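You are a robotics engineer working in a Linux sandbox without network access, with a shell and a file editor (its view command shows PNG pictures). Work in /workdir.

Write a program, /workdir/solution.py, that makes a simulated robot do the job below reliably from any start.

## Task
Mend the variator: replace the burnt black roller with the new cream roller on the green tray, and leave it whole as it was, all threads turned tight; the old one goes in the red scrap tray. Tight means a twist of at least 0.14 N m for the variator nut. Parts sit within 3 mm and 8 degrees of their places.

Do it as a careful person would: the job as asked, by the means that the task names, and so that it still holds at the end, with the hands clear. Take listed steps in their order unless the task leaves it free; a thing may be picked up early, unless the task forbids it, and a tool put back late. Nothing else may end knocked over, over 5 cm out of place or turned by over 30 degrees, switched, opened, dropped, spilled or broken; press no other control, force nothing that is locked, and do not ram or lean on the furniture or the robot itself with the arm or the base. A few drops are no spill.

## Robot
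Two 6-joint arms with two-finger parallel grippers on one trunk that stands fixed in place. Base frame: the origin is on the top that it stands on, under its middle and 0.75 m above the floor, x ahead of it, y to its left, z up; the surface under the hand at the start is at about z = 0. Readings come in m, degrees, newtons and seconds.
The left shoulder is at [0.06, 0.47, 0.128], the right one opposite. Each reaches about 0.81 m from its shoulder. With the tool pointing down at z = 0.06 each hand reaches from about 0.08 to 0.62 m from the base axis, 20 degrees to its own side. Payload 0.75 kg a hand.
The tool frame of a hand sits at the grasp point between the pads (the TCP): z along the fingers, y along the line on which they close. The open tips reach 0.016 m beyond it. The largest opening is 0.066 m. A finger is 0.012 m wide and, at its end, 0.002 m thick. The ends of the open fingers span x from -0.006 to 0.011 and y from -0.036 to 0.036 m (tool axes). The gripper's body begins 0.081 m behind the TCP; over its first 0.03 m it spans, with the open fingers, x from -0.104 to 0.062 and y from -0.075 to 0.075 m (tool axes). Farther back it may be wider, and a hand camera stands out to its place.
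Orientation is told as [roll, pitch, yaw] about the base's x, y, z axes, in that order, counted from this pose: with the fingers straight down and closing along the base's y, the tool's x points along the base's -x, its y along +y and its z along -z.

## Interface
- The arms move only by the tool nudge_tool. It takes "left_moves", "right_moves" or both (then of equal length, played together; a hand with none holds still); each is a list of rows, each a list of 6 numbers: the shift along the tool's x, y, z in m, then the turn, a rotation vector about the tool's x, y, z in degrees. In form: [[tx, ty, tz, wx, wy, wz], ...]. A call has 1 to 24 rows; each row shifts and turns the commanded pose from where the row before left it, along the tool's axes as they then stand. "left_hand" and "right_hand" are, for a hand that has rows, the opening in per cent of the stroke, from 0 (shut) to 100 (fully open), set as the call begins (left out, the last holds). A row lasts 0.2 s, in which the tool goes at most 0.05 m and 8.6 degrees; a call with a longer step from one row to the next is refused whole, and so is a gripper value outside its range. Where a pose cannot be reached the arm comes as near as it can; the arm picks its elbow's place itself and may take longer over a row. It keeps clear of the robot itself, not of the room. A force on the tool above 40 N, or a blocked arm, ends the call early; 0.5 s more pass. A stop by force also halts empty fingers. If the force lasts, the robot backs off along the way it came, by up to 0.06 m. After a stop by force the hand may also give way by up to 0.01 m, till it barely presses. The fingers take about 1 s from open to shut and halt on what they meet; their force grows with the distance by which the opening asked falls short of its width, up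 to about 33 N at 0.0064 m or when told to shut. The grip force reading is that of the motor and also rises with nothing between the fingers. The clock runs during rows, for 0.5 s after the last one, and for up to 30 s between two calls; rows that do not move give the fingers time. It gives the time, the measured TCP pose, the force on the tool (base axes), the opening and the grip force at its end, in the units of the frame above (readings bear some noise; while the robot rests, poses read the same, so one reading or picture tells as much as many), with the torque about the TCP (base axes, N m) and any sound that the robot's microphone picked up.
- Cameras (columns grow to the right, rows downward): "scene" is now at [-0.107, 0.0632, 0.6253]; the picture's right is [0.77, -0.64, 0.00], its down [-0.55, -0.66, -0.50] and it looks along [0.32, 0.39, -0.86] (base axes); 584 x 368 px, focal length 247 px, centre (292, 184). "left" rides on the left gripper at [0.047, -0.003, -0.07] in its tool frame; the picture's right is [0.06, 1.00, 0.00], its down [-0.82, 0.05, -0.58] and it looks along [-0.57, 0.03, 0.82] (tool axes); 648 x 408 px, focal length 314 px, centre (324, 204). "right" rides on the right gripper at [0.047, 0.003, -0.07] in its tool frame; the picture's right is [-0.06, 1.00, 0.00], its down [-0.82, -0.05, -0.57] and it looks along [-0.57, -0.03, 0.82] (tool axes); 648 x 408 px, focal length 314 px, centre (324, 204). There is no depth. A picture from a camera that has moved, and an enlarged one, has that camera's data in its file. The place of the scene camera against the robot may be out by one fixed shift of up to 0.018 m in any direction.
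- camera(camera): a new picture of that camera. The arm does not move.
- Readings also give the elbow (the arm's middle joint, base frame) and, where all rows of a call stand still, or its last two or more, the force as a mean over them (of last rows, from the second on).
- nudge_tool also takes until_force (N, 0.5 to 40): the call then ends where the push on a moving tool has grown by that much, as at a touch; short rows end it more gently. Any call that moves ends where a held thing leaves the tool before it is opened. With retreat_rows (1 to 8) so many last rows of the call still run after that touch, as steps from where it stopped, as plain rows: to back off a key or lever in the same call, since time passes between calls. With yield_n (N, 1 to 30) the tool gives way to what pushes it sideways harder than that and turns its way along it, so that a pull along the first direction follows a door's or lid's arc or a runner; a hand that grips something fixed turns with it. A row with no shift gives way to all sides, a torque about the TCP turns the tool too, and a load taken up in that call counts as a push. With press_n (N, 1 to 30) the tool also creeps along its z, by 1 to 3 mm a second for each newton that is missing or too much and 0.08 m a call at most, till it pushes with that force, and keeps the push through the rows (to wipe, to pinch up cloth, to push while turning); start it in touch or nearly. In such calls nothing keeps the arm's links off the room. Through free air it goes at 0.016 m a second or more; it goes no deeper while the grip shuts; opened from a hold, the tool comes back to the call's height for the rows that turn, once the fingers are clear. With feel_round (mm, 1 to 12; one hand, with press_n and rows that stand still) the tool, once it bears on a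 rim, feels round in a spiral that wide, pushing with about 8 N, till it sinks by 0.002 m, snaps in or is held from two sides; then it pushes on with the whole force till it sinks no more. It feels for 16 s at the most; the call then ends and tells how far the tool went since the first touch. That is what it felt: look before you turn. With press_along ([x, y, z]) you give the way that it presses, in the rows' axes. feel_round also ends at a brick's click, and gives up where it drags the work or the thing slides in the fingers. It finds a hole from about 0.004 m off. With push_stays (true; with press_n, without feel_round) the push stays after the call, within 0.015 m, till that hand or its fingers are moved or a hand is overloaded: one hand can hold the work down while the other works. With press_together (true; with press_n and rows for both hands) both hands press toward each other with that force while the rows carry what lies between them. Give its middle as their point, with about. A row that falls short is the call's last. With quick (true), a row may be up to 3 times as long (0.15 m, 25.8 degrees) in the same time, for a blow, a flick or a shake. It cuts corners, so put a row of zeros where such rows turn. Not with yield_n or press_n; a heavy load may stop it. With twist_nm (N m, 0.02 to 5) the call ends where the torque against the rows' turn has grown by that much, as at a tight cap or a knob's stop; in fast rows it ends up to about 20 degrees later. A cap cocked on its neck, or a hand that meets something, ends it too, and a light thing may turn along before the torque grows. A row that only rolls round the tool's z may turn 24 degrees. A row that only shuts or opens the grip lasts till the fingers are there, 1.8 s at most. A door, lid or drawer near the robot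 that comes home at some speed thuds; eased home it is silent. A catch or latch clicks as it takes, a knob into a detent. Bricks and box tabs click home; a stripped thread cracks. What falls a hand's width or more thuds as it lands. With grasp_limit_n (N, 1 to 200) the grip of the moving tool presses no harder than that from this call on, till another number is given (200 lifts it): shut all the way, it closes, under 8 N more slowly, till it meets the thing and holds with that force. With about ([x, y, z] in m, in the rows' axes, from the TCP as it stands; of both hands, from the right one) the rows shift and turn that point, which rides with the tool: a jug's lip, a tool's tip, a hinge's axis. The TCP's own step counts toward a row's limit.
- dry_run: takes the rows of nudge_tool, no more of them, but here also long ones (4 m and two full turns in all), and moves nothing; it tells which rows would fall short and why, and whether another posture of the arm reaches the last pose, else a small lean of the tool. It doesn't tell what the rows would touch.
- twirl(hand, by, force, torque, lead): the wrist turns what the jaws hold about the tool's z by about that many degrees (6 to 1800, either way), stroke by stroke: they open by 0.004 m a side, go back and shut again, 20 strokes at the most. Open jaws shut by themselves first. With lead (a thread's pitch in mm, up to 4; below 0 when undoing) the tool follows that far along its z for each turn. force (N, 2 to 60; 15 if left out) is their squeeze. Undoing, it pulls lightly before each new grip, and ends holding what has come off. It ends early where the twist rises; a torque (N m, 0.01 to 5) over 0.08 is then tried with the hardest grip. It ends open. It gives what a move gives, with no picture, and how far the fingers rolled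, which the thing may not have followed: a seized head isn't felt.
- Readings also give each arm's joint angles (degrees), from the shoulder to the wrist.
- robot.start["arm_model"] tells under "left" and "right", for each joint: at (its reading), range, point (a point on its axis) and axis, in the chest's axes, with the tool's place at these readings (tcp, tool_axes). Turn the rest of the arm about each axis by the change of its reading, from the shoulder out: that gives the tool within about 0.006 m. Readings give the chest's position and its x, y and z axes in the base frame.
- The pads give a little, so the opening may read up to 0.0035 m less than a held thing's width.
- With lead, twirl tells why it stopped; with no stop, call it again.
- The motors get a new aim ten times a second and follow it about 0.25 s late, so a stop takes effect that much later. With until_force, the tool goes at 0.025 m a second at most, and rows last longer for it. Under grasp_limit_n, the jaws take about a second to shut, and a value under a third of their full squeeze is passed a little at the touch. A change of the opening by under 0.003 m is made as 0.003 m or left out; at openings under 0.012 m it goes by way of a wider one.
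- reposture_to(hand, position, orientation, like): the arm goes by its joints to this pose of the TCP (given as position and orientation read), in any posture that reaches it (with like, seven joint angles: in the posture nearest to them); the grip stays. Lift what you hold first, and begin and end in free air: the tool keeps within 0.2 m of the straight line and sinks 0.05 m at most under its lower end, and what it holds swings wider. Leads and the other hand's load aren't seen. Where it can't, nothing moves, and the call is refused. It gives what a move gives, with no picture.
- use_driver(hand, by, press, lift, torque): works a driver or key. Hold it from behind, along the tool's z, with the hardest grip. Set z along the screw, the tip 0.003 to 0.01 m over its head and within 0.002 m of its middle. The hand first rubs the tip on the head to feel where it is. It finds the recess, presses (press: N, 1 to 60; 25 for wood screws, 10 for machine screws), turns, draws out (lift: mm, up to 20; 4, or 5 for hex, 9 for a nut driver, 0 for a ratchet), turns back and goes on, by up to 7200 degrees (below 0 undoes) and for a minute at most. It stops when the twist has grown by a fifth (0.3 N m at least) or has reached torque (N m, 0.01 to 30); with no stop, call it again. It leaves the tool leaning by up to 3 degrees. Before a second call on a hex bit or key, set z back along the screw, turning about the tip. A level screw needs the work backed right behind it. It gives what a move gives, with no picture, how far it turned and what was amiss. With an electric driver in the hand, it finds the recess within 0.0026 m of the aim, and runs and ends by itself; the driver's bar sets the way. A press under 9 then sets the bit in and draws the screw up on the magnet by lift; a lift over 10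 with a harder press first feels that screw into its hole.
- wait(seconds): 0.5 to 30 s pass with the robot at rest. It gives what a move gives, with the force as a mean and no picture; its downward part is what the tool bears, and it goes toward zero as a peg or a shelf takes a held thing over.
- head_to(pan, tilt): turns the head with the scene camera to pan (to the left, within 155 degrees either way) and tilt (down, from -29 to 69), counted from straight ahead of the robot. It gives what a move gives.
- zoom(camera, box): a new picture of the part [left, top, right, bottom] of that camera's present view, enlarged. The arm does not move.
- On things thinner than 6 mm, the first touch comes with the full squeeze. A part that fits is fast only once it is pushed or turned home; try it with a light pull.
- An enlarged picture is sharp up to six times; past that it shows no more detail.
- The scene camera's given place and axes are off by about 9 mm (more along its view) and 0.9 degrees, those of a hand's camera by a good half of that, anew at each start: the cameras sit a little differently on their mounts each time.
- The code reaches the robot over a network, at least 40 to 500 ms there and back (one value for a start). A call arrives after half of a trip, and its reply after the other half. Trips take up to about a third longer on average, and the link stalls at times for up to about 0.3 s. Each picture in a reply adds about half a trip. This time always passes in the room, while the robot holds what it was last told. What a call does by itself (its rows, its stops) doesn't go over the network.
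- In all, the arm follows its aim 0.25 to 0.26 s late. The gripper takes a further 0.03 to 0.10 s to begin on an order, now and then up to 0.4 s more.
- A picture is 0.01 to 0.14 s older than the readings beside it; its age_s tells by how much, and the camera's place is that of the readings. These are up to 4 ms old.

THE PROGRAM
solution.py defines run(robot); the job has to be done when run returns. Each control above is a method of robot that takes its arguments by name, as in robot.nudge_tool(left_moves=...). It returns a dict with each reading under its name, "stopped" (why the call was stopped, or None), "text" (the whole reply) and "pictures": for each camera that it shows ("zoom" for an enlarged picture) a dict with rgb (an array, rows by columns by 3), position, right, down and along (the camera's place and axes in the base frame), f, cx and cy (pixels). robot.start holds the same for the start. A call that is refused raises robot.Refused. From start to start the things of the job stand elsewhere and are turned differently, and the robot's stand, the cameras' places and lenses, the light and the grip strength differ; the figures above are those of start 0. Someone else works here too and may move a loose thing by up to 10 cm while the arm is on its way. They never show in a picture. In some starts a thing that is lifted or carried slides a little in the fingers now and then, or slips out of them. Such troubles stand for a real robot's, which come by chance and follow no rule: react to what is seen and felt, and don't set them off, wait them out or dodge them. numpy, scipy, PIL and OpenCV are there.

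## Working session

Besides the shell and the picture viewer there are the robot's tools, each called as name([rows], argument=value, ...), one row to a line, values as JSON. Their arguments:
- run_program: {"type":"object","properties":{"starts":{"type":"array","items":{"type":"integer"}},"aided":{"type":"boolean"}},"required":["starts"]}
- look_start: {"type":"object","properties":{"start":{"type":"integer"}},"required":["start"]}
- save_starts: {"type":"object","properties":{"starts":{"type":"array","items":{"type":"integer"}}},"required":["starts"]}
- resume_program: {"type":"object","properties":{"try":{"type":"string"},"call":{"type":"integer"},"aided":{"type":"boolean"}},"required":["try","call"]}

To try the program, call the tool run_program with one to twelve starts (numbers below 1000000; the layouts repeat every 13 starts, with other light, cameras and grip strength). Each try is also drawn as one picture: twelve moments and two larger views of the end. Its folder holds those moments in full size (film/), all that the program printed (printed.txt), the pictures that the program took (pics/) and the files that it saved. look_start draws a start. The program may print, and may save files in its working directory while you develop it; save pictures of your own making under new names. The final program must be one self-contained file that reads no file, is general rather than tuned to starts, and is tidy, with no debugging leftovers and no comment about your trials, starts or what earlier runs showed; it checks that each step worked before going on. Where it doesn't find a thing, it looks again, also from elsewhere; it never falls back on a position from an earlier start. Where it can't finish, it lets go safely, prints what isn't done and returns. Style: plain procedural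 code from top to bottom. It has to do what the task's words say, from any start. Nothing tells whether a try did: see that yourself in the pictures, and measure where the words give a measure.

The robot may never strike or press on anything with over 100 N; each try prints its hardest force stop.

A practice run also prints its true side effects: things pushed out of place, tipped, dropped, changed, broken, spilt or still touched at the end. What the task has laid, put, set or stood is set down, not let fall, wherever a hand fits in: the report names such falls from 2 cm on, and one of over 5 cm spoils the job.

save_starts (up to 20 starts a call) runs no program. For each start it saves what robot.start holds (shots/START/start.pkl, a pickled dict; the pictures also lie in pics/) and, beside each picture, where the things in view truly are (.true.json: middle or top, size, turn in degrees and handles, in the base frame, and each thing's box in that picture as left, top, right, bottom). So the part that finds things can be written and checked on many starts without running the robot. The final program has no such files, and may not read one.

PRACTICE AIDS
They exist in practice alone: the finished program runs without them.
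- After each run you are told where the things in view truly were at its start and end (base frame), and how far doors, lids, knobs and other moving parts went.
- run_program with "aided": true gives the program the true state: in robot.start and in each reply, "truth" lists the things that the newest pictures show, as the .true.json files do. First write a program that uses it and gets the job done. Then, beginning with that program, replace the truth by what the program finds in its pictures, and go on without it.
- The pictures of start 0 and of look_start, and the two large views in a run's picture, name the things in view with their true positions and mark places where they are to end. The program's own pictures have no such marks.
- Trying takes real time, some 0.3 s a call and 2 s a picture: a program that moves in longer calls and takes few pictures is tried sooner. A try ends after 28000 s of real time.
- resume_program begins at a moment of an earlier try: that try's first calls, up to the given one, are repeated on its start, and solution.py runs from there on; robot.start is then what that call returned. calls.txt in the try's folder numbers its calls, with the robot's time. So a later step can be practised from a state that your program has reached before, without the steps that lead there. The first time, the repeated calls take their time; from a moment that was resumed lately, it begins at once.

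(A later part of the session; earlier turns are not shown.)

View /tmp/D.png

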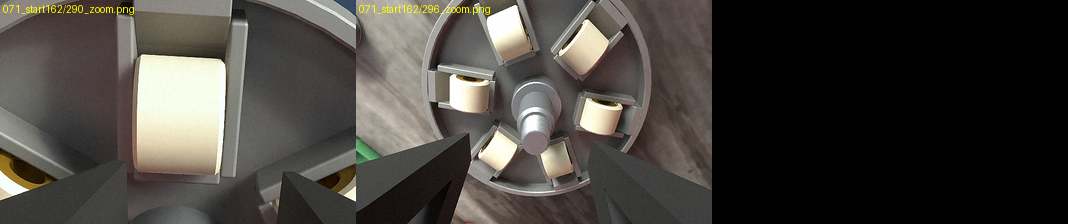

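resume_program(try="071_start164", call=475, aided=false)

```text
start 164: the program ran to its end; ended at 681 s after 55 calls; force stops 0; side effects: none; picture: runs/072_start164/film.png
truly, at the start (base frame, m): variator pulley on its stand middle [0.138, 0.31, 0.045], turned -72.0 degrees; cream roller middle [0.19, 0.104, 0.014], turned 167.0 degrees; ramp plate middle [0.138, 0.31, 0.057], turned -72.0 degrees; variator nut middle [0.138, 0.31, 0.08], turned -72.0 degrees; scrap top [0.334, 0.153, 0.004], turned -82.0 degrees; clutch pressure plate middle [0.49, -0.328, 0.017], turned -80.0 degrees; cardboard scrap middle [0.53, -0.541, 0.001], turned -90.0 degrees; blue flat screwdriver middle [0.545, -0.361, 0.009], turned 93.0 degrees; worn brake shoe middle [0.475, -0.31, 0.013], turned 38.0 degrees; emery stick middle [0.394, -0.27, 0.003], turned 8.0 degrees; gear lever middle [0.629, -0.365, 0.026], turned -88.0 degrees; primary gear middle [0.666, -0.446, 0.059], turned -12.0 degrees; starter motor middle [0.661, -0.363, 0.036], turned -117.0 degrees; clutch plate middle [0.618, -0.29, 0.039], turned -72.0 degrees; float bowl middle [0.425, -0.187, 0.018], turned -120.0 degrees; finned cylinder middle [0.688, -0.445, 0.022], turned 105.0 degrees
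truly, at the end (base frame, m): variator pulley on its stand middle [0.138, 0.311, 0.045], turned -72.0 degrees; ramp plate middle [0.137, 0.311, 0.057], turned -74.0 degrees; spacer collar middle [0.138, 0.311, 0.069], turned -73.0 degrees; variator nut middle [0.138, 0.311, 0.081], turned -2.0 degrees; burnt black roller middle [0.331, 0.155, 0.014], turned -2.0 degrees; scrap top [0.334, 0.152, 0.004], turned -82.0 degrees; green tray middle [0.19, 0.105, 0.006], turned -105.0 degrees; clutch pressure plate middle [0.49, -0.328, 0.017], turned -80.0 degrees; cardboard scrap middle [0.53, -0.541, 0.001], turned -90.0 degrees; blue flat screwdriver middle [0.545, -0.361, 0.009], turned 93.0 degrees; worn brake shoe middle [0.475, -0.31, 0.013], turned 38.0 degrees; red scrap tray middle [0.334, 0.152, 0.009], turned -82.0 degrees; emery stick middle [0.394, -0.27, 0.003], turned 8.0 degrees; gear lever middle [0.629, -0.365, 0.026], turned -88.0 degrees; primary gear middle [0.666, -0.446, 0.059], turned -12.0 degrees; starter motor middle [0.661, -0.363, 0.036], turned -117.0 degrees
truly, parts that move: choke lever turns from 0 (shut) to 45 (open) degrees: -0 at the start, -0 to -0 on the way, -0 at the end; fuel tap lever turns from 0 (shut) to 90 (open) degrees: 0 at the start, 0 to 0 on the way, 0 at the end
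foot 0.0729 twist at rest -0.01
154:-0.22 156:-0.20 158:-0.19 161:-0.12 163:-0.14 165:-0.13 167:-0.11 169:-0.12 172:-0.11 174:-0.02 176:0.00 178:-0.04 180:-0.03 -178:-0.02 -177:-0.06 -174:-0.05 -172:-0.06 -170:0.00 -162:-0.05 -154:-0.03 -146:-0.04 -138:-0.03 -131:-0.07 -123:-0.02 -114:-0.02 -107:-0.03 -99:-0.06 -90:-0.01
```

resume_program(try="071_start163", call=504, aided=false)

```text
start 163: the program ran to its end; ended at 668 s after 53 calls; force stops 0; side effects: none; picture: runs/073_start163/film.png
truly, at the start (base frame, m): variator pulley on its stand middle [0.3, 0.346, 0.045], turned -86.0 degrees; cream roller middle [0.225, 0.081, 0.014], turned -166.0 degrees; ramp plate middle [0.3, 0.346, 0.057], turned -86.0 degrees; spacer collar middle [0.3, 0.346, 0.069], turned -86.0 degrees; variator nut middle [0.3, 0.346, 0.08], turned -86.0 degrees; scrap top [0.363, 0.151, 0.004], turned -88.0 degrees; clutch pressure plate middle [0.49, -0.328, 0.017], turned -80.0 degrees; cardboard scrap middle [0.53, -0.541, 0.001], turned -90.0 degrees; blue flat screwdriver middle [0.545, -0.361, 0.009], turned 93.0 degrees; worn brake shoe middle [0.475, -0.31, 0.013], turned 38.0 degrees; emery stick middle [0.394, -0.27, 0.003], turned 8.0 degrees; green wire middle [0.461, 0.581, 0.078]; gear lever middle [0.629, -0.365, 0.026], turned -88.0 degrees; primary gear middle [0.666, -0.446, 0.059], turned -12.0 degrees; starter motor middle [0.661, -0.363, 0.036], turned -117.0 degrees; clutch plate middle [0.618, -0.29, 0.039], turned -72.0 degrees
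truly, at the end (base frame, m): variator pulley on its stand middle [0.3, 0.346, 0.045], turned -86.0 degrees; ramp plate middle [0.3, 0.346, 0.057], turned -85.0 degrees; spacer collar middle [0.3, 0.346, 0.069], turned -85.0 degrees; variator nut middle [0.3, 0.346, 0.081], turned -73.0 degrees; burnt black roller middle [0.36, 0.15, 0.014], turned 1.0 degrees; scrap top [0.363, 0.151, 0.004], turned -88.0 degrees; red scrap tray middle [0.363, 0.151, 0.009], turned -88.0 degrees; clutch pressure plate middle [0.49, -0.328, 0.017], turned -80.0 degrees; cardboard scrap middle [0.53, -0.541, 0.001], turned -90.0 degrees; blue flat screwdriver middle [0.545, -0.361, 0.009], turned 93.0 degrees; steel brake shoe middle [0.517, 0.22, 0.051], turned 45.0 degrees; worn brake shoe middle [0.475, -0.31, 0.013], turned 38.0 degrees; green wire middle [0.461, 0.581, 0.078]; emery stick middle [0.394, -0.27, 0.003], turned 8.0 degrees; green tray middle [0.225, 0.081, 0.006], turned -79.0 degrees; ignition coil middle [0.524, 0.168, 0.037], turned -128.0 degrees
truly, parts that move: choke lever turns from 0 (shut) to 45 (open) degrees: -0 at the start, -0 to -0 on the way, -0 at the end; fuel tap lever turns from 0 (shut) to 90 (open) degrees: 0 at the start, 0 to 0 on the way, 0 at the end
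foot 0.0746 twist at rest 0.01
-158:-0.26 -157:-0.20 -154:-0.22 -152:-0.15 -150:-0.13 -148:-0.12 -146:-0.09 -144:-0.10 -142:-0.07 -140:-0.07 -137:-0.03 -136:-0.04 -133:-0.05 -132:-0.04 -130:-0.08 -128:-0.04 -126:-0.05 -124:-0.06 -115:-0.04 -108:-0.03 -100:-0.01 -91:-0.08 -83:-0.07 -75:-0.06 -68:-0.04 -59:-0.09 -52:-0.10 -43:-0.07
```

```bash
cd /workdir && cp dev/old/final71.py solution.py && cmp solution.py runs/071_start160/solution.py && echo "identical to the tested program"; tail -n 10 solution.py; grep -c "Could not" runs/071_start*/printed.txt | grep -v ":0"
```

```text
identical to the tested program


def run(robot):
    begin(robot)
    for k, (what, step) in enumerate(STEPS):
        if not attempt(what, step):
            give_up()
            print('Not done: ' + '; '.join(what for what, _ in STEPS[k:]))
            return
    print('The variator is mended and the burnt roller lies in the scrap tray.')
runs/071_start163/printed.txt:2
runs/071_start166/printed.txt:1
runs/071_start168/printed.txt:1
```

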